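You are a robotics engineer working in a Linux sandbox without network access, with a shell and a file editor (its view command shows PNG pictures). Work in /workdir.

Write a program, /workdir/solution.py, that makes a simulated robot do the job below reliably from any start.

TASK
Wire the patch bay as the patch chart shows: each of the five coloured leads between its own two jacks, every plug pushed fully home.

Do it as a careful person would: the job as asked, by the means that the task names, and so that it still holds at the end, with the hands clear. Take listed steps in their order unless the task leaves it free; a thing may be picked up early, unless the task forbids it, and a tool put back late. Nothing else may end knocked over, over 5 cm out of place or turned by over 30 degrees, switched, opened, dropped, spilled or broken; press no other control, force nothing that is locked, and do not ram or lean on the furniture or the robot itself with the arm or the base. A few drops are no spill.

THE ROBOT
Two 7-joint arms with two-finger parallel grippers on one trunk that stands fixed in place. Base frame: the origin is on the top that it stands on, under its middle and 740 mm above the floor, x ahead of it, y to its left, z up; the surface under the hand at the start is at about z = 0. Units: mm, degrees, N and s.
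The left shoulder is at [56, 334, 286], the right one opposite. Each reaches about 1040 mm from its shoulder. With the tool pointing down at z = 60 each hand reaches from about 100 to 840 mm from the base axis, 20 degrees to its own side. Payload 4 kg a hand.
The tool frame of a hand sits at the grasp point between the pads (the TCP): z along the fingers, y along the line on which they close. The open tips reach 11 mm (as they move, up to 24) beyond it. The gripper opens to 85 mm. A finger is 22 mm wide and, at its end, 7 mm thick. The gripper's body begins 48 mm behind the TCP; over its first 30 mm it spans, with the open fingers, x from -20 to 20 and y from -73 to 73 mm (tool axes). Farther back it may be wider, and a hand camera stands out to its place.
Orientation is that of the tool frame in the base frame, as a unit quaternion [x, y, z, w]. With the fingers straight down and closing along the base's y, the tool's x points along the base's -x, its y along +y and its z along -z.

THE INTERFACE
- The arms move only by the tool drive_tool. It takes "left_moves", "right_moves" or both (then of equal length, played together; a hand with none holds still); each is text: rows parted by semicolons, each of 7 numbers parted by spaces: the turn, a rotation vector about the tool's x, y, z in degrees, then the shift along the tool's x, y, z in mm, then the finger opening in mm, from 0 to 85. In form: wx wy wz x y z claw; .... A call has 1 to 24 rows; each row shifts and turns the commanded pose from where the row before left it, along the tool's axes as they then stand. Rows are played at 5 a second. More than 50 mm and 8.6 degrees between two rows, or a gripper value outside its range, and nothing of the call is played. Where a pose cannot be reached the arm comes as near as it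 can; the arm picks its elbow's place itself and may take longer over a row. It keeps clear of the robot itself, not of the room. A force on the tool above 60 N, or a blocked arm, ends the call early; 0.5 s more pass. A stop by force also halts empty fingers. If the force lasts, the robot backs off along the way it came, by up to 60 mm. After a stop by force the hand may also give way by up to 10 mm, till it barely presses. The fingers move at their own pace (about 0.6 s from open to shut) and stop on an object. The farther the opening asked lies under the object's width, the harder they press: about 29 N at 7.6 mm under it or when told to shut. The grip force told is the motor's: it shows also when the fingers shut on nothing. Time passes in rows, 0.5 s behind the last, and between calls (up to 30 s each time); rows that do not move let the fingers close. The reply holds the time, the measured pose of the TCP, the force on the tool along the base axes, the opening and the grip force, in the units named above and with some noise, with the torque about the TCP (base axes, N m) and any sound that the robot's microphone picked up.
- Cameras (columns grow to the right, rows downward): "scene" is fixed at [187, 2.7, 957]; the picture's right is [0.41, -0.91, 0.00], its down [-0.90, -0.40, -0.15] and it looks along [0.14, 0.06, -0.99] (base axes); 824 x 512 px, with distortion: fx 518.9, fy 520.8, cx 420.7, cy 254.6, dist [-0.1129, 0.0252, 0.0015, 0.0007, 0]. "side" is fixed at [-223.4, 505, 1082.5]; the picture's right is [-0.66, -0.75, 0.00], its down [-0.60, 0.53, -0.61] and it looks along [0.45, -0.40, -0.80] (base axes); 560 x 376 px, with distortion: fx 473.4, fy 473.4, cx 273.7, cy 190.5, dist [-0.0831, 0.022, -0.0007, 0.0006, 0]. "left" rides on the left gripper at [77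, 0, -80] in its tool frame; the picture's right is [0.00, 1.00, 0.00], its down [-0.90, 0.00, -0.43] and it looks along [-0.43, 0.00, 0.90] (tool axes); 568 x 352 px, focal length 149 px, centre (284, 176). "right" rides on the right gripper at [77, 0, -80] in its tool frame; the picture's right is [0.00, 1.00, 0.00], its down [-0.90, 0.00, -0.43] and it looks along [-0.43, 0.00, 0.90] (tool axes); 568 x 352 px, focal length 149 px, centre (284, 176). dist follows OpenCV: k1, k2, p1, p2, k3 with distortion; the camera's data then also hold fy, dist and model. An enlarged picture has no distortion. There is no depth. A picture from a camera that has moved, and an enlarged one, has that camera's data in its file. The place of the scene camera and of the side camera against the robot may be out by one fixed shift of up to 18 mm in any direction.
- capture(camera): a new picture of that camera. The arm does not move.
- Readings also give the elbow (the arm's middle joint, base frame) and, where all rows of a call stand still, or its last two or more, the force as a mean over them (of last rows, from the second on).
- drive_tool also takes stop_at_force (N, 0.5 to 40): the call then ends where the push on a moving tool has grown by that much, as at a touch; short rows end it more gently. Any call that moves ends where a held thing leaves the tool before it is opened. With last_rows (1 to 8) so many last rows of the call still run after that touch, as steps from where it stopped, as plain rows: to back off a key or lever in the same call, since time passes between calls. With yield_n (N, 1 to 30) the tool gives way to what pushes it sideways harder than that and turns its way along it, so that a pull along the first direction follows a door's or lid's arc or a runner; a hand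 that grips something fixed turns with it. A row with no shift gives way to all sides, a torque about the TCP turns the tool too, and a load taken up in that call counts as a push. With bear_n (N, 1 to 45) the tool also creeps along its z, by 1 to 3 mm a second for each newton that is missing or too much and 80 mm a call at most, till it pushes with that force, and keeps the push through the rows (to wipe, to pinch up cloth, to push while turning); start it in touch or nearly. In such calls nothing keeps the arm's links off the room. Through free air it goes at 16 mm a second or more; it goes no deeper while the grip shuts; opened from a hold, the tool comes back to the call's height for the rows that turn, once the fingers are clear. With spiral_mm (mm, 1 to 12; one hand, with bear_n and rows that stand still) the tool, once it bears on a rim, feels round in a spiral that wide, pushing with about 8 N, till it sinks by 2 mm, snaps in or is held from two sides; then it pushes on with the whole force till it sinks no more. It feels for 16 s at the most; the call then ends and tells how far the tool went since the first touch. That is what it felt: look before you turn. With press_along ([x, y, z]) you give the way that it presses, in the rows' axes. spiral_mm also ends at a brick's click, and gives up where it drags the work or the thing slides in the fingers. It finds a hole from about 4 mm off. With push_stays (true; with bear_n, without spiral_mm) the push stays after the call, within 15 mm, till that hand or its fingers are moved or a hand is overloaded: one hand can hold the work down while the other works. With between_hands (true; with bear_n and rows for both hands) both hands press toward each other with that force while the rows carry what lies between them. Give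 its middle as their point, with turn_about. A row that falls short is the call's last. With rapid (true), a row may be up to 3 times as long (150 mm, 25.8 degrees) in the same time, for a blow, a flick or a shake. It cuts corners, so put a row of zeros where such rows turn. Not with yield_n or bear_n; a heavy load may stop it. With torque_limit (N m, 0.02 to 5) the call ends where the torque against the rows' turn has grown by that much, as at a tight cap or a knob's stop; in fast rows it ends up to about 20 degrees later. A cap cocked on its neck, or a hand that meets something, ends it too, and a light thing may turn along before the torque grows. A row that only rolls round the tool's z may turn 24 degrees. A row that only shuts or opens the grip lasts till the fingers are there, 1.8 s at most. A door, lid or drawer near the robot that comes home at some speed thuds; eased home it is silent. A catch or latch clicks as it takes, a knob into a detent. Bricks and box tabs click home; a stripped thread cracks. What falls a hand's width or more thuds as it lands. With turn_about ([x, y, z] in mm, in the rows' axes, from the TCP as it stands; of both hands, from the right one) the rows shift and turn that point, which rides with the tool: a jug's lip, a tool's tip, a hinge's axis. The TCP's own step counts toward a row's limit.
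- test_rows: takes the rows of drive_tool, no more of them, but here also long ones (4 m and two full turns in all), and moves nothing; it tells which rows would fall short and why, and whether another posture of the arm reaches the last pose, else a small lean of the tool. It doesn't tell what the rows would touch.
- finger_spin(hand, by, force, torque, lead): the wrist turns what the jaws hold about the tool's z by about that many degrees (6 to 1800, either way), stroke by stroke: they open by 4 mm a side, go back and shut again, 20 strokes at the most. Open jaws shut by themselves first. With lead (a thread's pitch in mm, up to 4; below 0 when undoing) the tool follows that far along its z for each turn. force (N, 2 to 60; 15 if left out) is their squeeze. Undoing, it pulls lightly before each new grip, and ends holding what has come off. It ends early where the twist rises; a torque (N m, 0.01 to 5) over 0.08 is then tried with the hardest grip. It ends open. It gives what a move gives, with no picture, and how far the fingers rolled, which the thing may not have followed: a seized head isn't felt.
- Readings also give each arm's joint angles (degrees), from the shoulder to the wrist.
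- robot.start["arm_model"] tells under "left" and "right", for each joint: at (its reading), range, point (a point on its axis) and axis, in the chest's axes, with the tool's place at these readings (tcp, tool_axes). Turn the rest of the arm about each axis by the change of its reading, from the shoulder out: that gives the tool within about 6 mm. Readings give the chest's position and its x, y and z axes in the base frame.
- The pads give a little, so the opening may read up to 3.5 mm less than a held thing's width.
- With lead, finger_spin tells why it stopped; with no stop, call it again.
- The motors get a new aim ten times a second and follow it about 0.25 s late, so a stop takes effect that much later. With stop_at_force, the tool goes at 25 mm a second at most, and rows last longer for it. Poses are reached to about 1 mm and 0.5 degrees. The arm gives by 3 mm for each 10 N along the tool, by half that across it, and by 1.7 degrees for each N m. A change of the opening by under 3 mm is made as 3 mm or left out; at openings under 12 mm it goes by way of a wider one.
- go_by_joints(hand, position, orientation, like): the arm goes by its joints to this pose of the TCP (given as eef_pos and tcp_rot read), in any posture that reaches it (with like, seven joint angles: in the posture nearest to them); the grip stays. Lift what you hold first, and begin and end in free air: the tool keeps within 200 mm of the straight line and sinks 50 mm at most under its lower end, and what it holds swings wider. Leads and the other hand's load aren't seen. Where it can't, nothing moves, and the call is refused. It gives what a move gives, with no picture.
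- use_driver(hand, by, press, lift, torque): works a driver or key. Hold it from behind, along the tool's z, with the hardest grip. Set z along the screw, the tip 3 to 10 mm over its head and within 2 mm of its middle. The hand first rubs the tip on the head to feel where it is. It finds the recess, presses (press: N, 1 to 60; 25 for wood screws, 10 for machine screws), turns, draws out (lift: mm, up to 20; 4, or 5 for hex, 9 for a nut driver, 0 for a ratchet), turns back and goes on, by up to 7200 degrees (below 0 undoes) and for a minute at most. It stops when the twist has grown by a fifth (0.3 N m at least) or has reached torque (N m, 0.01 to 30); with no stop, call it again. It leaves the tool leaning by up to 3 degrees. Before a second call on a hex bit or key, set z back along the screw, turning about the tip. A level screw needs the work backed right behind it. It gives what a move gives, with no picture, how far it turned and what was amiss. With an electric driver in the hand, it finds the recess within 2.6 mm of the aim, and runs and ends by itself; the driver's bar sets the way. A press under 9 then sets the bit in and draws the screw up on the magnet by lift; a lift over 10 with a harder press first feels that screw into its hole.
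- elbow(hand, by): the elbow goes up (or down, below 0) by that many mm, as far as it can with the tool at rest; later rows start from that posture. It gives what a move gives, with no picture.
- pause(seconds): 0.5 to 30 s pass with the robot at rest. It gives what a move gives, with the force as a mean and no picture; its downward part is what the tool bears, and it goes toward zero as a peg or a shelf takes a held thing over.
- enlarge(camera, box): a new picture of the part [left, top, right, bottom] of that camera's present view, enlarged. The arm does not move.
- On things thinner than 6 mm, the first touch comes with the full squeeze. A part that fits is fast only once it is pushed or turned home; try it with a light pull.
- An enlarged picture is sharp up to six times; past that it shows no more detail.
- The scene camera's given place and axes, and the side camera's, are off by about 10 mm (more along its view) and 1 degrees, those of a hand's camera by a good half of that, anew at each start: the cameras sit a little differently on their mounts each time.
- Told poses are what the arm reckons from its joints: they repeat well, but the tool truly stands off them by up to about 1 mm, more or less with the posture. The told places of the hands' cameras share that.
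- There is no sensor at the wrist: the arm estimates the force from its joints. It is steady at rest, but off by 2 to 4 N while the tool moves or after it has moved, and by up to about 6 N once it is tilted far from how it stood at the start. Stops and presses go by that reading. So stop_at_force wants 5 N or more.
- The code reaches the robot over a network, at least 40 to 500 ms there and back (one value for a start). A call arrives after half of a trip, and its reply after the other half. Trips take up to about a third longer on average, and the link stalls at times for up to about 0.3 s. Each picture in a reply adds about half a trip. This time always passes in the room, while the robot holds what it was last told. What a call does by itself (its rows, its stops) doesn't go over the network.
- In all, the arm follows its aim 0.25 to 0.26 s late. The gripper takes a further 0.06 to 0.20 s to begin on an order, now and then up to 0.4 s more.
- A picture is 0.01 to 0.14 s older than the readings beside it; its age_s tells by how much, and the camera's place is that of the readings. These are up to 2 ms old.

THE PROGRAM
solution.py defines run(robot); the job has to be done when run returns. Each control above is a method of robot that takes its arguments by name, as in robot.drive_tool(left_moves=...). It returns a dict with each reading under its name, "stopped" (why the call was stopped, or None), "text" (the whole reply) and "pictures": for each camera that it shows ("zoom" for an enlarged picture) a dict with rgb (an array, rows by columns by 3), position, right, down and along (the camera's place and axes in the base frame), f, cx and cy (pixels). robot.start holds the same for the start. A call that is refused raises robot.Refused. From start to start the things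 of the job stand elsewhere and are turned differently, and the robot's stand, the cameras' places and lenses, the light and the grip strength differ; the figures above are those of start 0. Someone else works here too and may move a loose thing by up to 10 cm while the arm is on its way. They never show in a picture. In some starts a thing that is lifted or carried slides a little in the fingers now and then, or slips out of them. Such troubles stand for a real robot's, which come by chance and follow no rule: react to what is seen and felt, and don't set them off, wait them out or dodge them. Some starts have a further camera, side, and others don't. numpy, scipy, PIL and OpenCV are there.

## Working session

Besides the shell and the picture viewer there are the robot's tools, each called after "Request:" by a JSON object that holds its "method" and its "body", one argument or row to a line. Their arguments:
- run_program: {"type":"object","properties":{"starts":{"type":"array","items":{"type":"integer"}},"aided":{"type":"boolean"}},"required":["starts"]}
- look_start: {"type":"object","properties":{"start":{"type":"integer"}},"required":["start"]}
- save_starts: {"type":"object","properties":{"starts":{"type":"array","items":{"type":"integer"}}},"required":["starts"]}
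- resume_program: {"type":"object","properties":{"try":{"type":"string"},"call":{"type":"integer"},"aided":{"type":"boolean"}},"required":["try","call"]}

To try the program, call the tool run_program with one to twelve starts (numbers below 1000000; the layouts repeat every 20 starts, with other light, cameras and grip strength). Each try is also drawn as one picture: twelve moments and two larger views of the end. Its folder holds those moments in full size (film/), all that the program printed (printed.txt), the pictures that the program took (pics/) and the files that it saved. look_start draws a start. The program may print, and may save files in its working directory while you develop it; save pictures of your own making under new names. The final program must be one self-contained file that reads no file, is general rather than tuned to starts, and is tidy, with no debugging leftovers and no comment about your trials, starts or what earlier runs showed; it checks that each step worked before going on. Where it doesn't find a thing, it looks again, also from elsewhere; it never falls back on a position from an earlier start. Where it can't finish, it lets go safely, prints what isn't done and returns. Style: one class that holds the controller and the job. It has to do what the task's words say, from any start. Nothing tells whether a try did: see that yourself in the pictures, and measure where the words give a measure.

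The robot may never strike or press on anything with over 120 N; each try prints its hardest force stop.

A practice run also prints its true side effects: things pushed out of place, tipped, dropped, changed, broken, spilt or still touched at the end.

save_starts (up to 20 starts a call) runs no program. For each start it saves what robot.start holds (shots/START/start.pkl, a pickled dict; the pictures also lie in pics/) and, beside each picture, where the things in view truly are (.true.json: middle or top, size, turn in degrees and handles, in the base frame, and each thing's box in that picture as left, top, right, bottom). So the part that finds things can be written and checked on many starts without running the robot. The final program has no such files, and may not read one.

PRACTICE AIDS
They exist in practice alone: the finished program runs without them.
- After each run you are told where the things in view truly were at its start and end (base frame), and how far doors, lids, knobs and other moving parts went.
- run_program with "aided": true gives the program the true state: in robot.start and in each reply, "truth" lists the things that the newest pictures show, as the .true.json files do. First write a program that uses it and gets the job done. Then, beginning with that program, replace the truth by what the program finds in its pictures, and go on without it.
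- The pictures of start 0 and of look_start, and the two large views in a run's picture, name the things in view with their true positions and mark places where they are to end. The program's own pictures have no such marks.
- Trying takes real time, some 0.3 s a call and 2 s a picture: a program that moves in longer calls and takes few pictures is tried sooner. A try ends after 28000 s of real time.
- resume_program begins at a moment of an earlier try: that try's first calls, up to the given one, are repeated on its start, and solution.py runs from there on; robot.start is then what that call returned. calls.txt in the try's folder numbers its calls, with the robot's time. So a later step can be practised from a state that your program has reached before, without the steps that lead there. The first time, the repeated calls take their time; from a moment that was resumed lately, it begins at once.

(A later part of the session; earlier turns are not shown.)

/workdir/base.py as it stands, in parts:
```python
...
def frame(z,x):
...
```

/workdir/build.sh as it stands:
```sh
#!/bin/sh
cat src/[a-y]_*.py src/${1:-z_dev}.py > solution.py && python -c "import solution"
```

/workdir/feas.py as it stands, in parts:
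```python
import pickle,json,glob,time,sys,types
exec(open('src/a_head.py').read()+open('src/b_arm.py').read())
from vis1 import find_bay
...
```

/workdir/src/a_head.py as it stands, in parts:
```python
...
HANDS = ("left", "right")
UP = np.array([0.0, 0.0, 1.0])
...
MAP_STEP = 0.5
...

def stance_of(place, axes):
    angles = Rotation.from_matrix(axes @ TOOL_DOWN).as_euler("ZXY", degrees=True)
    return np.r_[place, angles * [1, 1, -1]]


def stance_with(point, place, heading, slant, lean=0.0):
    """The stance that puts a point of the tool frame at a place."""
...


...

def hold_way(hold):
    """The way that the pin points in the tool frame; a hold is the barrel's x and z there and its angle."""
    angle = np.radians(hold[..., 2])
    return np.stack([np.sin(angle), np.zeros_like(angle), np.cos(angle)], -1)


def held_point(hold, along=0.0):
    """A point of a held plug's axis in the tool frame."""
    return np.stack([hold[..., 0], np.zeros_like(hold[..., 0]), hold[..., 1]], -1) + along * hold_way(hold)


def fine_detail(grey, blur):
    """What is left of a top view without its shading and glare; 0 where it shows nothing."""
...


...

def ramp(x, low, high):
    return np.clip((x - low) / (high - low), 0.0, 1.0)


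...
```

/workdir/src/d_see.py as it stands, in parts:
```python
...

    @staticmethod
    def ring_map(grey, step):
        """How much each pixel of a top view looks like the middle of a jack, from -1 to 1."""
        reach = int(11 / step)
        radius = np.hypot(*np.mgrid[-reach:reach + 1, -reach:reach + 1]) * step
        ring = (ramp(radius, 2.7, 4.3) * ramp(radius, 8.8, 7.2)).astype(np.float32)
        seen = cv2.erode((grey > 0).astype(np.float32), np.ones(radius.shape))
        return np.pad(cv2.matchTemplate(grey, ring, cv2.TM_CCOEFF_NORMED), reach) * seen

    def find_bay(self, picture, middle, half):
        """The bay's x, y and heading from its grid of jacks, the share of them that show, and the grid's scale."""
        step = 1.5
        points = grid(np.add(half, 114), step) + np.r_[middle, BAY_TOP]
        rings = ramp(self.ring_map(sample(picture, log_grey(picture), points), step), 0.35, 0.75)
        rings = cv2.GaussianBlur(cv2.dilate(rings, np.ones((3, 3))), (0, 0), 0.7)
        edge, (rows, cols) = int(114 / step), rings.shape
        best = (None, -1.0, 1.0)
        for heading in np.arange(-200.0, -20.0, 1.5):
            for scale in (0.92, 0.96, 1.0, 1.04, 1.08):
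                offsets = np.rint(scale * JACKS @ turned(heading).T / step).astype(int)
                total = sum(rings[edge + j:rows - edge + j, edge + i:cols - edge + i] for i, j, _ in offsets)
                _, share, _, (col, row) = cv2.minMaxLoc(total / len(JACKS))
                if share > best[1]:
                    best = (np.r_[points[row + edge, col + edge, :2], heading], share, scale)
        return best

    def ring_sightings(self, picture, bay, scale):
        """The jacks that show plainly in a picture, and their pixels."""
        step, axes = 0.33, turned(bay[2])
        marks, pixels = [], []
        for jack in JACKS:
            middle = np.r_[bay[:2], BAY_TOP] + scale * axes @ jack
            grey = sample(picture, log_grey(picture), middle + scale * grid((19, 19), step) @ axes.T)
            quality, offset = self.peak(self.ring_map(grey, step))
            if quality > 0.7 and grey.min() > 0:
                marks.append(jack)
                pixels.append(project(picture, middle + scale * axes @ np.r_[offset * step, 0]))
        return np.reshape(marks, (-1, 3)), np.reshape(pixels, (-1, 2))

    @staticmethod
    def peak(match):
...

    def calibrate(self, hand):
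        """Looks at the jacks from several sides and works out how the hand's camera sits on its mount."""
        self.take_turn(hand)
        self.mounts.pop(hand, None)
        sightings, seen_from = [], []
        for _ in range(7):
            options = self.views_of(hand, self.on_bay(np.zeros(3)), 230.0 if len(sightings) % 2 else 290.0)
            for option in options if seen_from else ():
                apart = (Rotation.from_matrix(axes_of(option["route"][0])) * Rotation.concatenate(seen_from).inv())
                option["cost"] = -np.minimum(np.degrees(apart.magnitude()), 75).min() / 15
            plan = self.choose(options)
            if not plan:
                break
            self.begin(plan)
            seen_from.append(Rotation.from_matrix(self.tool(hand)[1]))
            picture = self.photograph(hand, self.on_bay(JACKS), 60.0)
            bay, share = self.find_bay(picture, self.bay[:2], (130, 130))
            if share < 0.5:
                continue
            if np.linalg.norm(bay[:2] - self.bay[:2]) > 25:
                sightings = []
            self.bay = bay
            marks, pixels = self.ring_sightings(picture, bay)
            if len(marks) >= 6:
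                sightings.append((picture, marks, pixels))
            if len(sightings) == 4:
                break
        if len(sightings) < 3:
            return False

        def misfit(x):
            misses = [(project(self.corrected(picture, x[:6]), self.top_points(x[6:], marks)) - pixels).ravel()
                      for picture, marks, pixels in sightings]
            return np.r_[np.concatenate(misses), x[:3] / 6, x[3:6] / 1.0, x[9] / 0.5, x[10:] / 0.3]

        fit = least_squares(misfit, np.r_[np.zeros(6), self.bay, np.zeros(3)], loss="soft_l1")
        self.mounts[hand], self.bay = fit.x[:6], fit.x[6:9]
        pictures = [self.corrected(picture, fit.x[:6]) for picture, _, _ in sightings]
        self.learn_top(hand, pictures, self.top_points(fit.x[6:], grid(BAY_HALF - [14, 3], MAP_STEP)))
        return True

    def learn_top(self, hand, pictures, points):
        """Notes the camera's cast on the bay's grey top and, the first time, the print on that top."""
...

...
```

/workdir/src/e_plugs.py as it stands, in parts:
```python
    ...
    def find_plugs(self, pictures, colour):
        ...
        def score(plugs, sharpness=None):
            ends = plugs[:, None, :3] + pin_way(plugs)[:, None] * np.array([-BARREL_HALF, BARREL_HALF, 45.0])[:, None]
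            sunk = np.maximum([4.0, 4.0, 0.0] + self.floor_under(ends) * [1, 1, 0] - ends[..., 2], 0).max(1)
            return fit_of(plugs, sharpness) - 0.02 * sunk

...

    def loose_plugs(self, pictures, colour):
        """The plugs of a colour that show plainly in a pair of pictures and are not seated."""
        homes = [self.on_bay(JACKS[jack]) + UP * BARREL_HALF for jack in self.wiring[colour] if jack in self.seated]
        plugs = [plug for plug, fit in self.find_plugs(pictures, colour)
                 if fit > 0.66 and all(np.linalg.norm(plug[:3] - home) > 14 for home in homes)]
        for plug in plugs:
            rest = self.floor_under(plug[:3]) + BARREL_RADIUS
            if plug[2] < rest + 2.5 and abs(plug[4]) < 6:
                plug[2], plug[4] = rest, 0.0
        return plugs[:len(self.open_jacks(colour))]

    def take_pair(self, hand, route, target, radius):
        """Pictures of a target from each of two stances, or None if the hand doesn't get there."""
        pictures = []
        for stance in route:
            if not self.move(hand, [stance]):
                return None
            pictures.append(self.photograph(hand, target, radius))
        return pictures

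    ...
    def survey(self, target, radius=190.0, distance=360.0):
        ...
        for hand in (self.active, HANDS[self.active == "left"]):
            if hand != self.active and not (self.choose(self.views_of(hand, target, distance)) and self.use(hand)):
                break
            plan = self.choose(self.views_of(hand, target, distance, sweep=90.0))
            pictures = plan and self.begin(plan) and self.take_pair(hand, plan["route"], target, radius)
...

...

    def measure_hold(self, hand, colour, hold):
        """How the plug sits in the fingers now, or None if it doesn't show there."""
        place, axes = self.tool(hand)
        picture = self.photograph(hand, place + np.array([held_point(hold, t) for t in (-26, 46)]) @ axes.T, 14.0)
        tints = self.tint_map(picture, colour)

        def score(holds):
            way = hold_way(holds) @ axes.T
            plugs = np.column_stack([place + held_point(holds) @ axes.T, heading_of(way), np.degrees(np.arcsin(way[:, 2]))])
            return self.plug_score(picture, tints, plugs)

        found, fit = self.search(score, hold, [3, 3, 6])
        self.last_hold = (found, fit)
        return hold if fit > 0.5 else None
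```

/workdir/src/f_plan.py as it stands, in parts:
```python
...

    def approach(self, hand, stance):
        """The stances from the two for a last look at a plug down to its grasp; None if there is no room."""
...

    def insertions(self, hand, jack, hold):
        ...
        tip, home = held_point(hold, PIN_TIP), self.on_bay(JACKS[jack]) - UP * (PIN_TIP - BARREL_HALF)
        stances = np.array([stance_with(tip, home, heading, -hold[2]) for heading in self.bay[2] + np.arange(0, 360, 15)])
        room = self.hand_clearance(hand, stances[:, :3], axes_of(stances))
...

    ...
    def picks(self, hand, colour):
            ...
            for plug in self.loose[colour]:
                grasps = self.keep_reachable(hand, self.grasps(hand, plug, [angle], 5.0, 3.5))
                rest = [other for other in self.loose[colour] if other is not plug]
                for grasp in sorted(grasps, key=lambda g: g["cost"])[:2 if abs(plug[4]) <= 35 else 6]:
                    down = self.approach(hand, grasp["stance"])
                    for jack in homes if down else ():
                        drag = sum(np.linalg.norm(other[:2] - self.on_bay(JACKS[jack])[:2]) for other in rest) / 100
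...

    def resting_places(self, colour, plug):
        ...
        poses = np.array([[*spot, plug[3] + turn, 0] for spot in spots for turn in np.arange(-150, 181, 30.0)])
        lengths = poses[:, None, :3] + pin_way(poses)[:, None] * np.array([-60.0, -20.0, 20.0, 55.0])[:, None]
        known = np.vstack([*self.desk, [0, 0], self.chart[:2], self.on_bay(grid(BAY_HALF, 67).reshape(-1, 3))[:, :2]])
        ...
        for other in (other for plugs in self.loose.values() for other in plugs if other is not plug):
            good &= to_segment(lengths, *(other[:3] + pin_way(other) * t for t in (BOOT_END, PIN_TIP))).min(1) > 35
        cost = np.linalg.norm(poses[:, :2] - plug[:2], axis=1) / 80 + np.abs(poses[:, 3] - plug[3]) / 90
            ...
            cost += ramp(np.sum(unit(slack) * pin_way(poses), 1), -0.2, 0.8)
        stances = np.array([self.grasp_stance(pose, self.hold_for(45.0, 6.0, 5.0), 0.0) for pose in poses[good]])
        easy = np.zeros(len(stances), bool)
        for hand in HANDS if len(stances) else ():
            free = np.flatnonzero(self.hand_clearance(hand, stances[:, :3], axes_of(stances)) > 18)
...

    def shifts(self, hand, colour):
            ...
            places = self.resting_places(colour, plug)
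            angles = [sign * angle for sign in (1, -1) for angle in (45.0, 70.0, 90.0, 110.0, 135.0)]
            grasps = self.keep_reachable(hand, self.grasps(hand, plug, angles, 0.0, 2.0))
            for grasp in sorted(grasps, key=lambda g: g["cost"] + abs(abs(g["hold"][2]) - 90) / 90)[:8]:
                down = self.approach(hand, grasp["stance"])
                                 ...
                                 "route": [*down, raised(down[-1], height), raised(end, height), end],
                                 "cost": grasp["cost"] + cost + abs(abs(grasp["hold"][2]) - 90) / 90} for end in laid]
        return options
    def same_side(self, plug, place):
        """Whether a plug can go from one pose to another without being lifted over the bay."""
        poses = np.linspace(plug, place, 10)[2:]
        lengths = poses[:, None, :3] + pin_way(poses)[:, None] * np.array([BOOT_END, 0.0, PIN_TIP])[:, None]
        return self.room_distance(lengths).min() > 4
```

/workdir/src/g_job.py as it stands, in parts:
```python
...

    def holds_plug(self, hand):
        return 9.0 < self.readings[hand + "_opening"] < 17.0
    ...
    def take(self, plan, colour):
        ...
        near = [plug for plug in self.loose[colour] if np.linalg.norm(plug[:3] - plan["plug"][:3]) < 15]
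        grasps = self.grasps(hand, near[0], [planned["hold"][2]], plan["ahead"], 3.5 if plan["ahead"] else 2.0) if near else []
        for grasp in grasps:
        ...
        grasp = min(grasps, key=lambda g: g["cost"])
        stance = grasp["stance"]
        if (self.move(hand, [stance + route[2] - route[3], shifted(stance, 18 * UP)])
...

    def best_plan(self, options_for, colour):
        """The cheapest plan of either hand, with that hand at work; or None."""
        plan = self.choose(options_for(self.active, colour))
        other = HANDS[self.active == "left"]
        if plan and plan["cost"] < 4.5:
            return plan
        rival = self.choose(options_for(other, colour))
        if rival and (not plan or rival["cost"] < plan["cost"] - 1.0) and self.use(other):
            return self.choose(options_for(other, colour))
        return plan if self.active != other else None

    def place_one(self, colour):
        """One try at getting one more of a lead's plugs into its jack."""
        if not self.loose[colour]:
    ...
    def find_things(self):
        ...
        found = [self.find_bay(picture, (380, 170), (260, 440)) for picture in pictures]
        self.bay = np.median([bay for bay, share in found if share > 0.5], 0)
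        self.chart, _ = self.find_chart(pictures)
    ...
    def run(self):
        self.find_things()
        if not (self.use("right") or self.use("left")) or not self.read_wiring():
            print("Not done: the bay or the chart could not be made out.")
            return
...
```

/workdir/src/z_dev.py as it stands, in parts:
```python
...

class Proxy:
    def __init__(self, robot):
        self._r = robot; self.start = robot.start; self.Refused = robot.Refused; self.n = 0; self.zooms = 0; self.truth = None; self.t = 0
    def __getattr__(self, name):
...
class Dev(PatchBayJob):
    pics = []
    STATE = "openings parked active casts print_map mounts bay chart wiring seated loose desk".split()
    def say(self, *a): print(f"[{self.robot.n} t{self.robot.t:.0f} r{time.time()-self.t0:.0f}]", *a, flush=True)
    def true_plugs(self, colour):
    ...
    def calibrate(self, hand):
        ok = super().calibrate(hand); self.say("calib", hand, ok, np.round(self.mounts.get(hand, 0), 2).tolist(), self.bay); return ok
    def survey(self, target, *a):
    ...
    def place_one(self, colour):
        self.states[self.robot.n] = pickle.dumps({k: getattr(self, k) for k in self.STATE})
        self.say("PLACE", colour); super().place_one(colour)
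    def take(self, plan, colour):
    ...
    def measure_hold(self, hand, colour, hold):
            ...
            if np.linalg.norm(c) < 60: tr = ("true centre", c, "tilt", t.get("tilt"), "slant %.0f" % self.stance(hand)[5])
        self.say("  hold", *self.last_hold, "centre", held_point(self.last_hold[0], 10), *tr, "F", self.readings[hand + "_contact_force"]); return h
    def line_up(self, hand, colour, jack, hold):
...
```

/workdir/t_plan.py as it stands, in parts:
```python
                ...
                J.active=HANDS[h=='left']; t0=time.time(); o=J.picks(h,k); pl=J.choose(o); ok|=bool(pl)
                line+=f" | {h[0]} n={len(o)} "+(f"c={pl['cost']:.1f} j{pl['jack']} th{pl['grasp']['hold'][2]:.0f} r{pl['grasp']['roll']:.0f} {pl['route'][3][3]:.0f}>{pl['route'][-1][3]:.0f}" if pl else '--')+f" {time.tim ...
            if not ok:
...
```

```bash
cd /workdir && python - <<'E'
def sub(f,old,new,cnt=1):
    s=open(f).read(); assert old in s,(f,old); open(f,'w').write(s.replace(old,new) if cnt==0 else s.replace(old,new,cnt))
def between(f,a,b,new):
    s=open(f).read(); i=s.index(a); j=s.index(b,i) if b else len(s); open(f,'w').write(s[:i]+new+s[j:])

between('src/a_head.py','def hold_way','def fine_detail','''def hold_way(hold):
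    """The way that the pin points in the tool frame; a hold is the barrel's place there and the pin's angle."""
    angle = np.radians(hold[..., 3])
    return np.stack([np.sin(angle), np.zeros_like(angle), np.cos(angle)], -1)


def held_point(hold, along=0.0):
    """A point of a held plug's axis in the tool frame."""
    return hold[..., :3] + along * hold_way(hold)


''')
sub('src/a_head.py','''def ramp(x''','''def plug_points(plugs, along):
    """Points of the plugs' axes, this far from the middle of the barrel toward the pin."""
    return plugs[..., None, :3] + pin_way(plugs)[..., None, :] * np.array(along, float)[:, None]


def ramp(x''')
between('src/a_head.py','def stance_of','def stance_with','''def stance_of(place, axes):
    angles = Rotation.from_matrix(axes @ TOOL_DOWN).as_euler("ZXY", degrees=True)
    return np.concatenate([place, angles * [1, 1, -1]], -1)


''')

between('src/d_see.py','    def calibrate','    def learn_top','''    def calibrate(self, hand):
        """Looks at the jacks from several sides and works out how the hand's camera sits on its mount."""
        sightings, seen_from = [], []
        for _ in range(10):
            options = self.views_of(hand, self.on_bay(np.zeros(3)), 230.0 if len(sightings) % 2 else 290.0)
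            for option in options if seen_from else ():
                apart = Rotation.from_matrix(axes_of(option["route"][0])) * Rotation.concatenate(seen_from[-3:]).inv()
                option["cost"] = -np.minimum(np.degrees(apart.magnitude()), 75).min() / 15
            plan = self.choose(options)
            if not plan:
                return False
            self.begin(plan)
            seen_from.append(Rotation.from_matrix(self.tool(hand)[1]))
            for radius in (60.0, 170.0):
                picture = self.photograph(hand, self.on_bay(JACKS), radius)
                bay, share, scale = self.find_bay(picture, self.bay[:2], (130, 130))
                if share > 0.6:
                    self.bay = bay
                    marks, pixels = self.ring_sightings(picture, bay, scale)
                    sightings += [(picture, marks, pixels)] * (len(marks) >= 6)
                    break
            if len(sightings) >= 4 and self.fit_mount(hand, sightings[-4:]):
                return True
        return False

    def fit_mount(self, hand, sightings):
        """Fits the camera's mount and the bay's pose to sightings of the jacks; False if they disagree."""
        def misfit(x):
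            misses = [(project(self.corrected(picture, x[:6]), self.top_points(x[6:], marks)) - pixels).ravel()
                      for picture, marks, pixels in sightings]
            return np.r_[np.concatenate(misses), x[:3] / 6, x[3:6] / 1.0, x[9] / 0.5, x[10:] / 0.3]

        fit = least_squares(misfit, np.r_[np.zeros(6), self.bay, np.zeros(3)], loss="soft_l1")
        self.last_quality = np.percentile(np.abs(fit.fun), 85)
        if np.percentile(np.abs(fit.fun), 85) > 1.2:
            return False
        self.mounts[hand], self.bay = fit.x[:6], fit.x[6:9]
        pictures = [self.corrected(picture, fit.x[:6]) for picture, _, _ in sightings]
        self.learn_top(hand, pictures, self.top_points(fit.x[6:], grid(BAY_HALF - [14, 3], MAP_STEP)))
        return True

''')

between('src/e_plugs.py','    def loose_plugs','    def take_pair','''    def loose_plugs(self, pictures, colour):
        """The plugs of a colour that show plainly in a pair of pictures and are not seated."""
        homes = [self.on_bay(JACKS[jack]) + UP * BARREL_HALF for jack in self.wiring[colour] if jack in self.seated]
        plugs = [plug for plug, fit, _ in self.find_plugs(pictures, colour)
                 if fit > 0.66 and all(np.linalg.norm(plug[:3] - home) > 14 for home in homes)]
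        return [self.settled(plug, pictures) for plug in plugs[:len(self.open_jacks(colour))]]

    def settled(self, plug, pictures):
        """A plug that seems near the surface under it, moved along the line of sight to rest on that surface."""
        ends = plug_points(plug, (-BARREL_HALF, BARREL_HALF, PIN_TIP - 2))
        thickness = np.array([BARREL_RADIUS, BARREL_RADIUS, 0]) * np.cos(np.radians(plug[4])) + [0, 0, 2.5]
        gap = np.min(ends[:, 2] - thickness - self.floor_under(ends))
        sight = plug[:3] - np.mean([picture["position"] for picture in pictures], 0)
        if abs(gap) > np.linalg.norm(sight) / 70:
            return plug
        return np.r_[plug[:3] - gap * sight / min(sight[2], -0.5 * np.linalg.norm(sight)), plug[3:]]

''')
between('src/e_plugs.py','    def measure_hold',None,'''    def measure_hold(self, hand, colour, hold):
        """How the plug sits in the fingers now, or None if it doesn't show there."""
        place, axes = self.tool(hand)
        picture = self.photograph(hand, place + np.array([held_point(hold, t) for t in (-26, 46)]) @ axes.T, 16.0)
        fit_of, _ = self.plug_scorer([picture], colour)

        def score(holds, sharpness=None):
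            way = hold_way(holds) @ axes.T
            plugs = np.column_stack([place + holds[:, :3] @ axes.T, heading_of(way), np.degrees(np.arcsin(way[:, 2]))])
            return fit_of(plugs, sharpness)

        def polish(start):
            rough, _ = self.search(lambda holds: score(holds, 0), start, [2, 0.5, 2, 5], rounds=6, count=120)
            return self.search(lambda holds: score(holds, 1), rough, [1, 0.3, 1, 3], count=160)

        found, edges = max((polish(hold + [0, 0, 0, turn]) for turn in (0, -8, 8, -16, 16, -26, 26, 38)),
                           key=lambda pair: pair[1])
        self.last_hold = (found, score(found[None])[0], edges)
        return found if score(found[None])[0] > 0.5 else None
''')
sub('src/e_plugs.py','''            ends = plugs[:, None, :3] + pin_way(plugs)[:, None] * np.array([-BARREL_HALF, BARREL_HALF, 45.0])[:, None]
''','''            ends = plug_points(plugs, (-BARREL_HALF, BARREL_HALF, PIN_TIP - 3))
''')

between('src/f_plan.py','    @staticmethod\n    def hold_for','    def approach','''    @staticmethod
    def hold_for(angle, depth, ahead):
        """The hold with the plug's axis this deep in the pads and its barrel this far ahead of the contact."""
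        way = hold_way(np.array([0.0, 0.0, 0.0, angle]))
        down = np.sign(angle) * np.array([-way[2], 0.0, way[0]])
        line = (abs(down[0]) * PAD_HALF + down[2] * PAD_END - depth) * down + np.outer(np.arange(-40, 40, 0.1), way)
        on_pad = line[(np.abs(line[:, 0]) <= PAD_HALF) & (line[:, 2] <= PAD_END)]
        return np.r_[on_pad.mean(0) + ahead * way, angle]

    @staticmethod
    def grasp_stance(plug, hold, roll):
        """The stances that take plugs in a hold, rolled about the plug's axis from right above it."""
        way, held = pin_way(plug), hold_way(hold)
        across, roll = np.cross(UP, level(plug[..., 3])), np.radians(roll)[..., None]
        down = np.cos(roll) * np.cross(across, way) + np.sin(roll) * across
        held_down = np.sign(hold[3]) * np.array([-held[2], 0, held[0]])
        axes = (np.stack([np.broadcast_to(way, down.shape), down, np.cross(way, down)], -1)
                @ np.array([held, held_down, np.cross(held, held_down)]))
        return stance_of(plug[..., :3] - axes @ held_point(hold), axes)

    def grasps(self, hand, plug, angle, ahead, least_depth):
        """The grasps of a plug at an angle that have room, each as deep as the things round it allow."""
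        tips = np.array([[x, y, PAD_END] for x in (-PAD_HALF, PAD_HALF) for y in (-GAP / 2 - 7, GAP / 2 + 7)])
        others = [other for plugs in self.loose.values() for other in plugs if np.linalg.norm(other[:3] - plug[:3]) > 10]
        rolls, found = np.arange(-180.0, 180.0, 6.0), {}
        for depth in np.arange(least_depth, 8.1, 0.5):
            hold = self.hold_for(angle, depth, ahead)
            stances = self.grasp_stance(plug, hold, rolls)
            axes = axes_of(stances)
            corners = stances[:, None, :3] + tips @ axes.transpose(0, 2, 1)
            fits = np.flatnonzero(np.all(corners[..., 2] > self.floor_under(corners) + 0.7, 1)
                                  & (axes[:, 2, 2] < -0.3) & (np.abs(stances[:, 4]) < 45))
            rooms = self.hand_clearance(hand, stances[fits, :3], axes[fits])
            balls = stances[fits, None, :3] + HAND_BALLS[:, :3] @ axes[fits].transpose(0, 2, 1)
            crowds = np.full(len(fits), 20.0)
            for other in others:
                apart = to_segment(balls, *plug_points(other, (BOOT_END, PIN_TIP - 5))) - HAND_BALLS[:, 3]
                crowds = np.minimum(crowds, apart.min(1) - BARREL_RADIUS)
            costs = (1.5 * ramp(rooms, 8, 0) + 2 * ramp(crowds, 3, -5) + max(6 - depth, 0) / 2 - depth / 50
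                     + np.abs(stances[fits, 4]) / 30)
            for k, room, cost in zip(fits, rooms, costs):
                if room > 0.5 and (k not in found or cost < found[k]["cost"]):
                    found[k] = {"stance": stances[k], "hold": hold, "roll": rolls[k], "cost": cost}
        return sorted(found.values(), key=lambda grasp: grasp["cost"])

    @staticmethod
    def varied(grasps, count):
        """The first few grasps that differ plainly in their roll."""
        kept = []
        for grasp in grasps:
            if all(abs(wrap(grasp["roll"] - other["roll"])) > 20 for other in kept):
                kept.append(grasp)
        return kept[:count]

''')
sub('src/f_plan.py','-hold[2])','-hold[3])')
sub('src/f_plan.py','''self.grasps(hand, plug, [angle], 5.0, 3.5))''','''self.grasps(hand, plug, angle, 5.0, 3.5))''')
sub('src/f_plan.py','''sorted(grasps, key=lambda g: g["cost"])[:2 if abs(plug[4]) <= 35 else 6]:''','''self.varied(grasps, 5):''')
sub('src/f_plan.py','''lengths = poses[:, None, :3] + pin_way(poses)[:, None] * np.array([-60.0, -20.0, 20.0, 55.0])[:, None]''','''lengths = plug_points(poses, (-60, -20, 20, 55))''')
sub('src/f_plan.py','''*(other[:3] + pin_way(other) * t for t in (BOOT_END, PIN_TIP))).min(1)''','''*plug_points(other, (BOOT_END, PIN_TIP))).min(1)''')
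sub('src/f_plan.py','''        stances = np.array([self.grasp_stance(pose, self.hold_for(45.0, 6.0, 5.0), 0.0) for pose in poses[good]])
        easy = np.zeros(len(stances), bool)
        for hand in HANDS if len(stances) else ():''','''        if not good.any():
            return []
        stances = self.grasp_stance(poses[good], self.hold_for(45.0, 6.0, 5.0), 0.0)
        easy = np.zeros(len(stances), bool)
        for hand in HANDS:''')
between('src/f_plan.py','''            angles = [sign * angle''','''                down = self.approach(hand, grasp["stance"])
                for place, cost''','''            grasps = [grasp for sign in (1, -1) for angle in (45.0, 70.0, 90.0, 110.0, 135.0) for grasp in self.varied(
                self.keep_reachable(hand, self.grasps(hand, plug, sign * angle, 0.0, 2.0)), 3)]
            for grasp in sorted(grasps, key=lambda g: g["cost"] + abs(abs(g["hold"][3]) - 90) / 90)[:8]:
''')
sub('src/f_plan.py','grasp["hold"][2]','grasp["hold"][3]')
sub('src/f_plan.py','''        poses = np.linspace(plug, place, 10)[2:]
        lengths = poses[:, None, :3] + pin_way(poses)[:, None] * np.array([BOOT_END, 0.0, PIN_TIP])[:, None]
        return self.room_distance(lengths).min() > 4''','''        return self.room_distance(plug_points(np.linspace(plug, place, 10)[2:], (BOOT_END, 0, PIN_TIP))).min() > 4
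''')

between('src/g_job.py','    def use','    def holds_plug','')
between('src/g_job.py','''        grasps = self.grasps(hand, near[0]''','''        stance = grasp["stance"]''','''        grasps = self.grasps(hand, near[0], planned["hold"][3], plan["ahead"], 3.5 if plan["ahead"] else 2.0) if near else []
        for grasp in grasps:
            grasp["stance"][3] = route[3][3] + wrap(grasp["stance"][3] - route[3][3])
            grasp["change"] = np.linalg.norm(grasp["stance"][3:] - route[3][3:])
        grasp = min(grasps, key=lambda g: g["cost"] + g["change"] / 40, default=None)
        if not grasp or grasp["change"] > 25:
            return None
''')
between('src/g_job.py','    def best_plan','    def place_one','''    def best_plan(self, options_for, colour):
        """The cheapest plan of either hand, with that hand at work; or None."""
        hand, other = self.active, HANDS[self.active == "left"]
        plan = self.choose(options_for(hand, colour))
        if (plan and plan["cost"] < 4.5) or other not in self.mounts:
            return plan
        rival = self.choose(options_for(other, colour))
        if rival and (not plan or rival["cost"] < plan["cost"] - 1.0):
            self.take_turn(other)
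            return self.choose(options_for(other, colour))
        return plan

''')
sub('src/g_job.py','''for bay, share in found if share > 0.5]''','''for bay, share, _ in found if share > 0.7]''')
sub('src/g_job.py','''        if not (self.use("right") or self.use("left")) or not self.read_wiring():
''','''        for hand in HANDS:
            self.take_turn(hand)
            self.calibrate(hand)
        if self.mounts and self.active not in self.mounts:
            self.take_turn(HANDS[self.active == "left"])
        if not self.mounts or not self.read_wiring():
''')
sub('src/e_plugs.py','''            if hand != self.active and not (self.choose(self.views_of(hand, target, distance)) and self.use(hand)):
                break
''','''            if hand != self.active:
                if hand not in self.mounts or not self.choose(self.views_of(hand, target, distance, sweep=90.0)):
                    break
                self.take_turn(hand)
''')
sub('src/z_dev.py','''self.say("calib", hand, ok,''','''self.say("calib", hand, ok, "res", getattr(self, "last_quality", None),''')
sub('src/z_dev.py','''        self.say("PLACE", colour); super().place_one(colour)''','''        self.places += 1
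        if self.places > MAX_PLACES: raise RuntimeError("dev cap")
        self.say("PLACE", colour); super().place_one(colour)''')
sub('src/z_dev.py','''    pics = []
''','''    pics = []
    places = 0
''')
sub('src/z_dev.py','''

class Proxy''','''MAX_PLACES = 16


class Proxy''')
sub('src/z_dev.py','''        self.say("  hold", *self.last_hold,''','''        self.say("  hold", self.last_hold[0], "%.2f %.2f" % self.last_hold[1:], "est tilt %.1f" % (self.last_hold[0][3] + self.stance(hand)[5]),''')
E
grep -n "hold\"\]\[2\]\|hold\[2\]\|self.use" src/*.py; sed -i 's/g\["hold"\]\[2\]/g["hold"][3]/' src/f_plan.py; sed -i "s/\['hold'\]\[2\]/['hold'][3]/" t_plan.py; ./build.sh && python t_plan.py 0 2
```

```text
start 0
  green  [34. 97.]  | l n=0 -- 0.6s | r n=0 -- 0.6s | SHIFT l n=238 c=6.5 [-0.05  0.   21.   90.  ] r-12 to [134.18 123.18] -150 2.2s | SHIFT r n=232 c=6.5 [  0.05   0.    21.   -90.  ] r-12 to [134.18 123.18] -150 1.0s
  green  [ 34. 137.]  | l n=121 c=0.4 j8 th45 r0 -90>-91 1.0s | r n=144 -- 1.6s
  blue   [258. -21.]  | l n=49 -- 0.6s | r n=38 c=0.7 j7 th55 r0 178>164 0.7s
  blue   [298. -21.]  | l n=49 -- 0.5s | r n=38 c=0.8 j7 th55 r0 178>164 0.7s
  white  [-112. -121.]  | l n=0 -- 0.2s | r n=0 -- 0.2s | SHIFT l n=128 c=1.6 [-2.23  0.   20.31 70.  ] r0 to [-111.17 -171.47] -60 0.9s | SHIFT r n=192 c=1.4 [-0.05  0.   17.5  90.  ] r0 to [-111.17 -171.47] -60 1.2s
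  white  [ -73. -134.]  | l n=0 -- 0.3s | r n=0 -- 0.2s | SHIFT l n=96 c=1.2 [-2.23  0.   20.31 70.  ] r0 to [ -73.06 -184.13] -30 0.8s | SHIFT r n=210 c=1.0 [-0.05  0.   17.5  90.  ] r0 to [ -73.06 -184.13] -30 0.9s
  red    [-298.  -26.]  | l n=34 c=0.4 j10 th45 r0 179>194 0.7s | r n=0 -- 0.3s
  red    [-258.  -26.]  | l n=34 c=0.6 j10 th45 r0 179>194 0.7s | r n=10 -- 0.3s
  yellow [ 139. -158.]  | l n=11 c=2.8 j6 th55 r0 -141>75 0.5s | r n=10 c=1.1 j6 th55 r0 -141>-180 0.4s
  yellow [ 170. -132.]  | l n=0 -- 0.2s | r n=0 -- 0.2s | SHIFT l n=130 c=1.1 [-0.05  0.   17.5  90.  ] r0 to [ 195.25 -131.42] -60 1.2s | SHIFT r n=104 c=1.7 [-2.23  0.   20.31 70.  ] r0 to [194.81 -81.42] -60 0.9ssolution:1029: UserWarning: Gimbal lock detected. Setting third angle to zero since it is not possible to uniquely determine all angles.
Traceback (most recent call last):
  File "/workdir/t_plan.py", line 11, in <module>
    J=setup(i); print('start',i)
  File "/workdir/t_plan.py", line 5, in setup
    J=job(i); J.bay=B[i]; c=[t for t in truth(i) if 'chart' in t['name']][0]; J.chart=np.r_[(np.array(c['centre'])-96.5*turned(c['yaw'])[:,1])[:2],c['yaw']]
                            ~~~~~~~~~~~~~~~~~~~~~~~~~~~~~~~~~~~~~~~~~~~~~^^^
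IndexError: list index out of range
```

```bash
cd /workdir && cat > ed.py <<'E'
def sub(f,old,new,cnt=1):
    f='/workdir/src/'+f; s=open(f).read(); assert old in s,(f,old); open(f,'w').write(s.replace(old,new) if cnt==0 else s.replace(old,new,cnt))
def between(f,a,b,new):
    f='/workdir/src/'+f; s=open(f).read(); i=s.index(a); j=s.index(b,i) if b else len(s); open(f,'w').write(s[:i]+new+s[j:])
E
python - <<'E'
from ed import *
between('a_head.py','def stance_of','def stance_with','''def stance_of(place, axes):
    turn = axes @ TOOL_DOWN
    angles = [np.arctan2(-turn[..., 0, 1], turn[..., 1, 1]), np.arcsin(np.clip(turn[..., 2, 1], -1, 1)),
              np.arctan2(turn[..., 2, 0], turn[..., 2, 2])]
    return np.concatenate([place, np.degrees(np.stack(angles, -1))], -1)


''')
E
./build.sh; python -c "
from dev import *
s=np.array([1,2,3,140.,-20,35]); print(stance_of(s[:3],axes_of(s)))"
```

```text
[  1.   2.   3. 140. -20.  35.]
```

Request:
{"method": "run_program", "body": {
  "starts": [3,0],
  "aided": true
}}

```text
start 3: the program ran to its end; ended at 867 s after 417 calls; force stops 0; side effects: none; picture: runs/011_start3/film.png
truly, at the start (base frame, mm): red patch lead middle [367.0, 328.0, 3.0]; red plug middle [245.0, 336.0, 7.0], turned -84.0 degrees; red plug middle [249.0, 296.0, 7.0], turned -84.0 degrees; yellow patch lead middle [367.0, -161.0, 3.0]; yellow plug middle [248.0, -136.0, 7.0], turned -93.0 degrees; yellow plug middle [246.0, -175.0, 7.0], turned -93.0 degrees; blue patch lead middle [259.0, -231.0, 3.0]; blue plug middle [144.0, -191.0, 7.0], turned -100.0 degrees; blue plug middle [137.0, -231.0, 7.0], turned -100.0 degrees; green patch lead middle [414.0, 123.0, 3.0]; green plug middle [370.0, 9.0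, 7.0], turned -11.0 degrees; green plug middle [410.0, 1.0, 7.0], turned -11.0 degrees; white patch lead middle [321.0, 250.0, 3.0]; white plug middle [199.0, 257.0, 7.0], turned -84.0 degrees; white plug middle [204.0, 217.0, 7.0], turned -84.0 degrees; patch chart middle [586.0, 69.0, 133.0], turned -91.0 degrees
truly, at the end (base frame, mm): red patch lead middle [367.0, 332.0, 3.0]; red plug middle [245.0, 336.0, 7.0], turned -84.0 degrees; red plug middle [250.0, 296.0, 7.0], turned -83.0 degrees; yellow patch lead middle [367.0, -160.0, 3.0]; yellow plug middle [248.0, -137.0, 7.0], turned -90.0 degrees; yellow plug middle [246.0, -175.0, 7.0], turned -93.0 degrees; blue patch lead middle [258.0, 125.0, 99.0]; blue plug middle [207.0, 99.0, 60.0], turned -136.0 degrees; blue plug middle [259.0, 66.0, 60.0], turned -97.0 degrees; green patch lead middle [285.0, 85.0, 51.0]; green plug middle [368.0, 69.0, 7.0], turned -49.0 degrees; green plug middle [264.0, 27.0, 60.0], turned -8.0 degrees; white patch lead middle [437.0, 22.0, 20.0]; white plug middle [424.0, -46.0, 7.0], turned 91.0 degrees; white plug middle [462.0, 124.0, 8.0], turned -40.0 degrees; patch bay middle [238.0, 43.0, 27.0], turned -83.0 degrees
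 22.1 45. ] roll 0.0 head 111>52  
[362 t744 r854]   got [-3.2  0.  22.8 45. ] 14.0 
[365 t750 r863]   hold [-0.6  1.4 20.4 41.8] 0.28 1.56 est tilt -3.2 centre [ 6.   1.4 27.9] true centre [ 4.4  0.4 30. ] tilt 2 slant -45 F [-0.3, 1.9, -0.4]
[365 t750 r863]   LINE UP FAILED [239.8  43.9 -82.9] 0.6551802158355713
[365 t750 r863]   LAY DOWN
[374 t770 r892] survey left [-69.9  36.9] True g[-2,124,8,126,2] w[-219,150,7,156,-2] w[-198,80,8,68,-3] r[-248,52,9,-87,6] r[-288,53,9,-87,6] y[181,-4,9,-99,6] y[219,-9,8,-98,-5]
[374 t770 r892] PLACE white
[374 t770 r895]  take left jack 1 cost 2.2 hold [-2.9  0.  22.4 45. ] roll 0.0 head 73>52 swing 
[383 t797 r910]   got [-2.5  0.  22.1 45. ] 14.0 
[386 t803 r919]   hold [ 0.2  1.8 18.3 39.1] 0.34 1.49 est tilt -6.1 centre [ 6.5  1.8 26.1] true centre [ 2.3 -0.1 30.2] tilt 3 slant -45 F [1.0, 0.0, 0.3]
[386 t803 r919]   LINE UP FAILED [239.7  44.6 -82.9] 0.7042383551597595
[386 t803 r919]   LAY DOWN
[397 t824 r944] survey left [-71.9  37.5] True g[-3,125,7,126,0] w[-147,98,8,-154,-2] r[-249,52,9,-87,6] r[-289,52,9,-87,6] y[180,-3,9,-99,6] y[218,-9,8,-98,-5]
[397 t824 r944] PLACE white
[397 t824 r945]  take left jack 1 cost 1.7 hold [-3.9  0.  23.5 45. ] roll 6.0 head 123>52  
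[405 t841 r959]   got [-4.3  0.  23.9 45. ] 14.0 
[408 t847 r973]   hold [-2.2  1.5 19.  42.1] 0.40 1.60 est tilt -2.8 centre [ 4.5  1.5 26.4] true centre [ 2.6  0.2 30.6] tilt 2 slant -45 F [-0.2, 0.3, -2.0]
[408 t847 r973]   LINE UP FAILED [239.7  43.7 -83. ] 0.6942116618156433
[408 t847 r973]   LAY DOWN
[417 t867 r1007] survey left [-71.1  38.2] True g[-3,123,7,123,0] w[-46,225,9,132,-7] w[114,183,8,-97,3] r[-249,53,9,-87,6] r[-289,53,9,-87,6] y[180,-3,8,-101,2] y[217,-9,8,-98,-5]
Traceback (most recent call last):
  File "solution.py", line 1448, in run
    J.run()
    ~~~~~^^
  File "solution.py", line 1377, in run
    self.place_one(colour)
    ~~~~~~~~~~~~~~^^^^^^^^
  File "solution.py", line 1422, in place_one
    if self.places > MAX_PLACES: raise RuntimeError("dev cap")
                                 ^^^^^^^^^^^^^^^^^^^^^^^^^^^^^
RuntimeError: dev cap
Traceback (most recent call last):
  File "solution.py", line 1448, in run
    J.run()
    ~~~~~^^
  File "solution.py", line 1377, in run
    self.place_one(colour)
    ~~~~~~~~~~~~~~^^^^^^^^
  File "solution.py", line 1422, in place_one
    if self.places > MAX_PLACES: raise RuntimeError("dev cap")
                                 ^^^^^^^^^^^^^^^^^^^^^^^^^^^^^
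RuntimeError: dev cap

start 0: the program ran to its end; ended at 711 s after 336 calls; force stops 0; side effects: none; picture: runs/011_start0/film.png
truly, at the start (base frame, mm): red patch lead middle [388.0, 320.0, 3.0]; red plug middle [269.0, 342.0, 7.0], turned -91.0 degrees; red plug middle [268.0, 302.0, 7.0], turned -91.0 degrees; yellow patch lead middle [241.0, -40.0, 3.0]; yellow plug middle [135.0, -101.0, 7.0], turned -51.0 degrees; yellow plug middle [161.0, -132.0, 7.0], turned -52.0 degrees; blue patch lead middle [389.0, -238.0, 3.0]; blue plug middle [269.0, -214.0, 7.0], turned -92.0 degrees; blue plug middle [268.0, -254.0, 7.0], turned -92.0 degrees; green patch lead middle [419.0, 118.0, 3.0]; green plug middle [399.0, -2.0, 7.0], turned 0.0 degrees; green plug middle [439.0, -2.0, 7.0], turned 0.0 degrees; white patch lead middle [228.0, 190.0, 3.0]; white plug middle [172.0, 159.0, 7.0], turned -108.0 degrees; white plug middle [159.0, 121.0, 7.0], turned -108.0 degrees; patch chart middle [609.0, -27.0, 133.0], turned -89.0 degrees
truly, at the end (base frame, mm): red patch lead middle [353.0, 208.0, 8.0]; red plug middle [225.0, 210.0, 7.0], turned 50.0 degrees; red plug middle [294.0, 335.0, 7.0], turned 52.0 degrees; yellow patch lead middle [195.0, -23.0, 3.0]; yellow plug middle [76.0, -22.0, 7.0], turned -82.0 degrees; yellow plug middle [74.0, -52.0, 7.0], turned -81.0 degrees; blue patch lead middle [238.0, 4.0, 111.0]; blue plug middle [292.0, 31.0, 61.0], turned 41.0 degrees; blue plug middle [291.0, -31.0, 61.0], turned 21.0 degrees; green patch lead middle [194.0, -27.0, 94.0]; green plug middle [261.0, 7.0, 62.0], turned -18.0 degrees; green plug middle [261.0, -55.0, 61.0], turned -48.0 degrees; white patch lead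 middle [159.0, -20.0, 76.0]; white plug middle [179.0, 50.0, 7.0], turned -4.0 degrees; white plug middle [92.0, -60.0, 21.0], turned -129.0 degrees; patch bay middle [261.0, -24.0, 28.0], turned -141.0 degrees
 0.1 29.9] tilt 1 slant -45 F [-2.4, 2.0, -1.1]
[264 t554 r685]   LINE UP FAILED [301.5  34.  -90.5] 0.12036766111850739
[264 t554 r685]   LAY DOWN
[274 t577 r708] survey left [-87.6  36.9] True w[103,-204,25,-144,-20] r[-197,-55,9,-55,-5] y[60,-215,8,-82,2]
[274 t577 r708] PLACE red
[274 t577 r710]  take left jack 10 cost 0.2 hold [-1.8  0.  21.4 45. ] roll 0.0 head -146>-151  
[282 t592 r720]   got [-3.2  0.  22.8 45. ] 14.1 
[285 t598 r728]   hold [-5.1  0.9 23.4 46.1] 1.06 1.92 est tilt 1.3 centre [ 2.1  0.9 30.3] true centre [ 3.3 -0.  29.4] tilt 1 slant -45 F [-0.2, -0.3, 1.5]
[287 t598 r735]   LINE UP FAILED [301.5  34.  -90.5] 0.13493527472019196
[287 t598 r735]   LAY DOWN
[296 t618 r763] survey left [ 67.5 -39.8] True w[-5,-124,7,176,1] w[103,-204,25,-144,-20] r[-130,102,7,111,1] y[60,-215,8,-82,2]
[296 t618 r763] PLACE red
[296 t618 r765]  take left jack None cost 1.4 hold [  0.    0.   17.5 -90. ] roll 0.0 head -159>-69  [429.9 138.1   7.  110.7   0. ]
[304 t637 r776]   got [  0.    0.   17.5 -90. ] 13.7 
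[314 t652 r806] survey left [-105.3  127.4] True w[-5,-125,7,176,0] w[103,-204,25,-144,-20] r[-124,130,8,152,2] r[-101,-112,9,-145,-8] y[60,-215,8,-82,2]
[314 t652 r806] PLACE red
[314 t652 r809]  take left jack 0 cost 4.0 hold [-3.   0.  23.6 55. ] roll 6.0 head 61>59  
[322 t683 r823]   got [-3.4  0.  23.9 55. ] 13.7 
[325 t688 r832]   hold [-4.3 -0.7 24.9 55.5] 1.10 1.96 est tilt 0.7 centre [ 4.  -0.7 30.6] true centre [ 5.3  0.5 29.9] tilt 1 slant -55 F [-0.1, 1.8, -1.4]
[327 t688 r838]   LINE UP FAILED [301.5  34.  -90.5] 0.17032301425933838
[327 t688 r838]   LAY DOWN
[336 t710 r863] survey left [-114.1   33.6] True w[-4,-126,7,176,0] w[103,-204,25,-144,-20] r[-169,-71,7,-130,0]
Traceback (most recent call last):
  File "solution.py", line 1448, in run
    J.run()
    ~~~~~^^
  File "solution.py", line 1377, in run
    self.place_one(colour)
    ~~~~~~~~~~~~~~^^^^^^^^
  File "solution.py", line 1422, in place_one
    if self.places > MAX_PLACES: raise RuntimeError("dev cap")
                                 ^^^^^^^^^^^^^^^^^^^^^^^^^^^^^
RuntimeError: dev cap
Traceback (most recent call last):
  File "solution.py", line 1448, in run
    J.run()
    ~~~~~^^
  File "solution.py", line 1377, in run
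    self.place_one(colour)
    ~~~~~~~~~~~~~~^^^^^^^^
  File "solution.py", line 1422, in place_one
    if self.places > MAX_PLACES: raise RuntimeError("dev cap")
                                 ^^^^^^^^^^^^^^^^^^^^^^^^^^^^^
RuntimeError: dev cap
```

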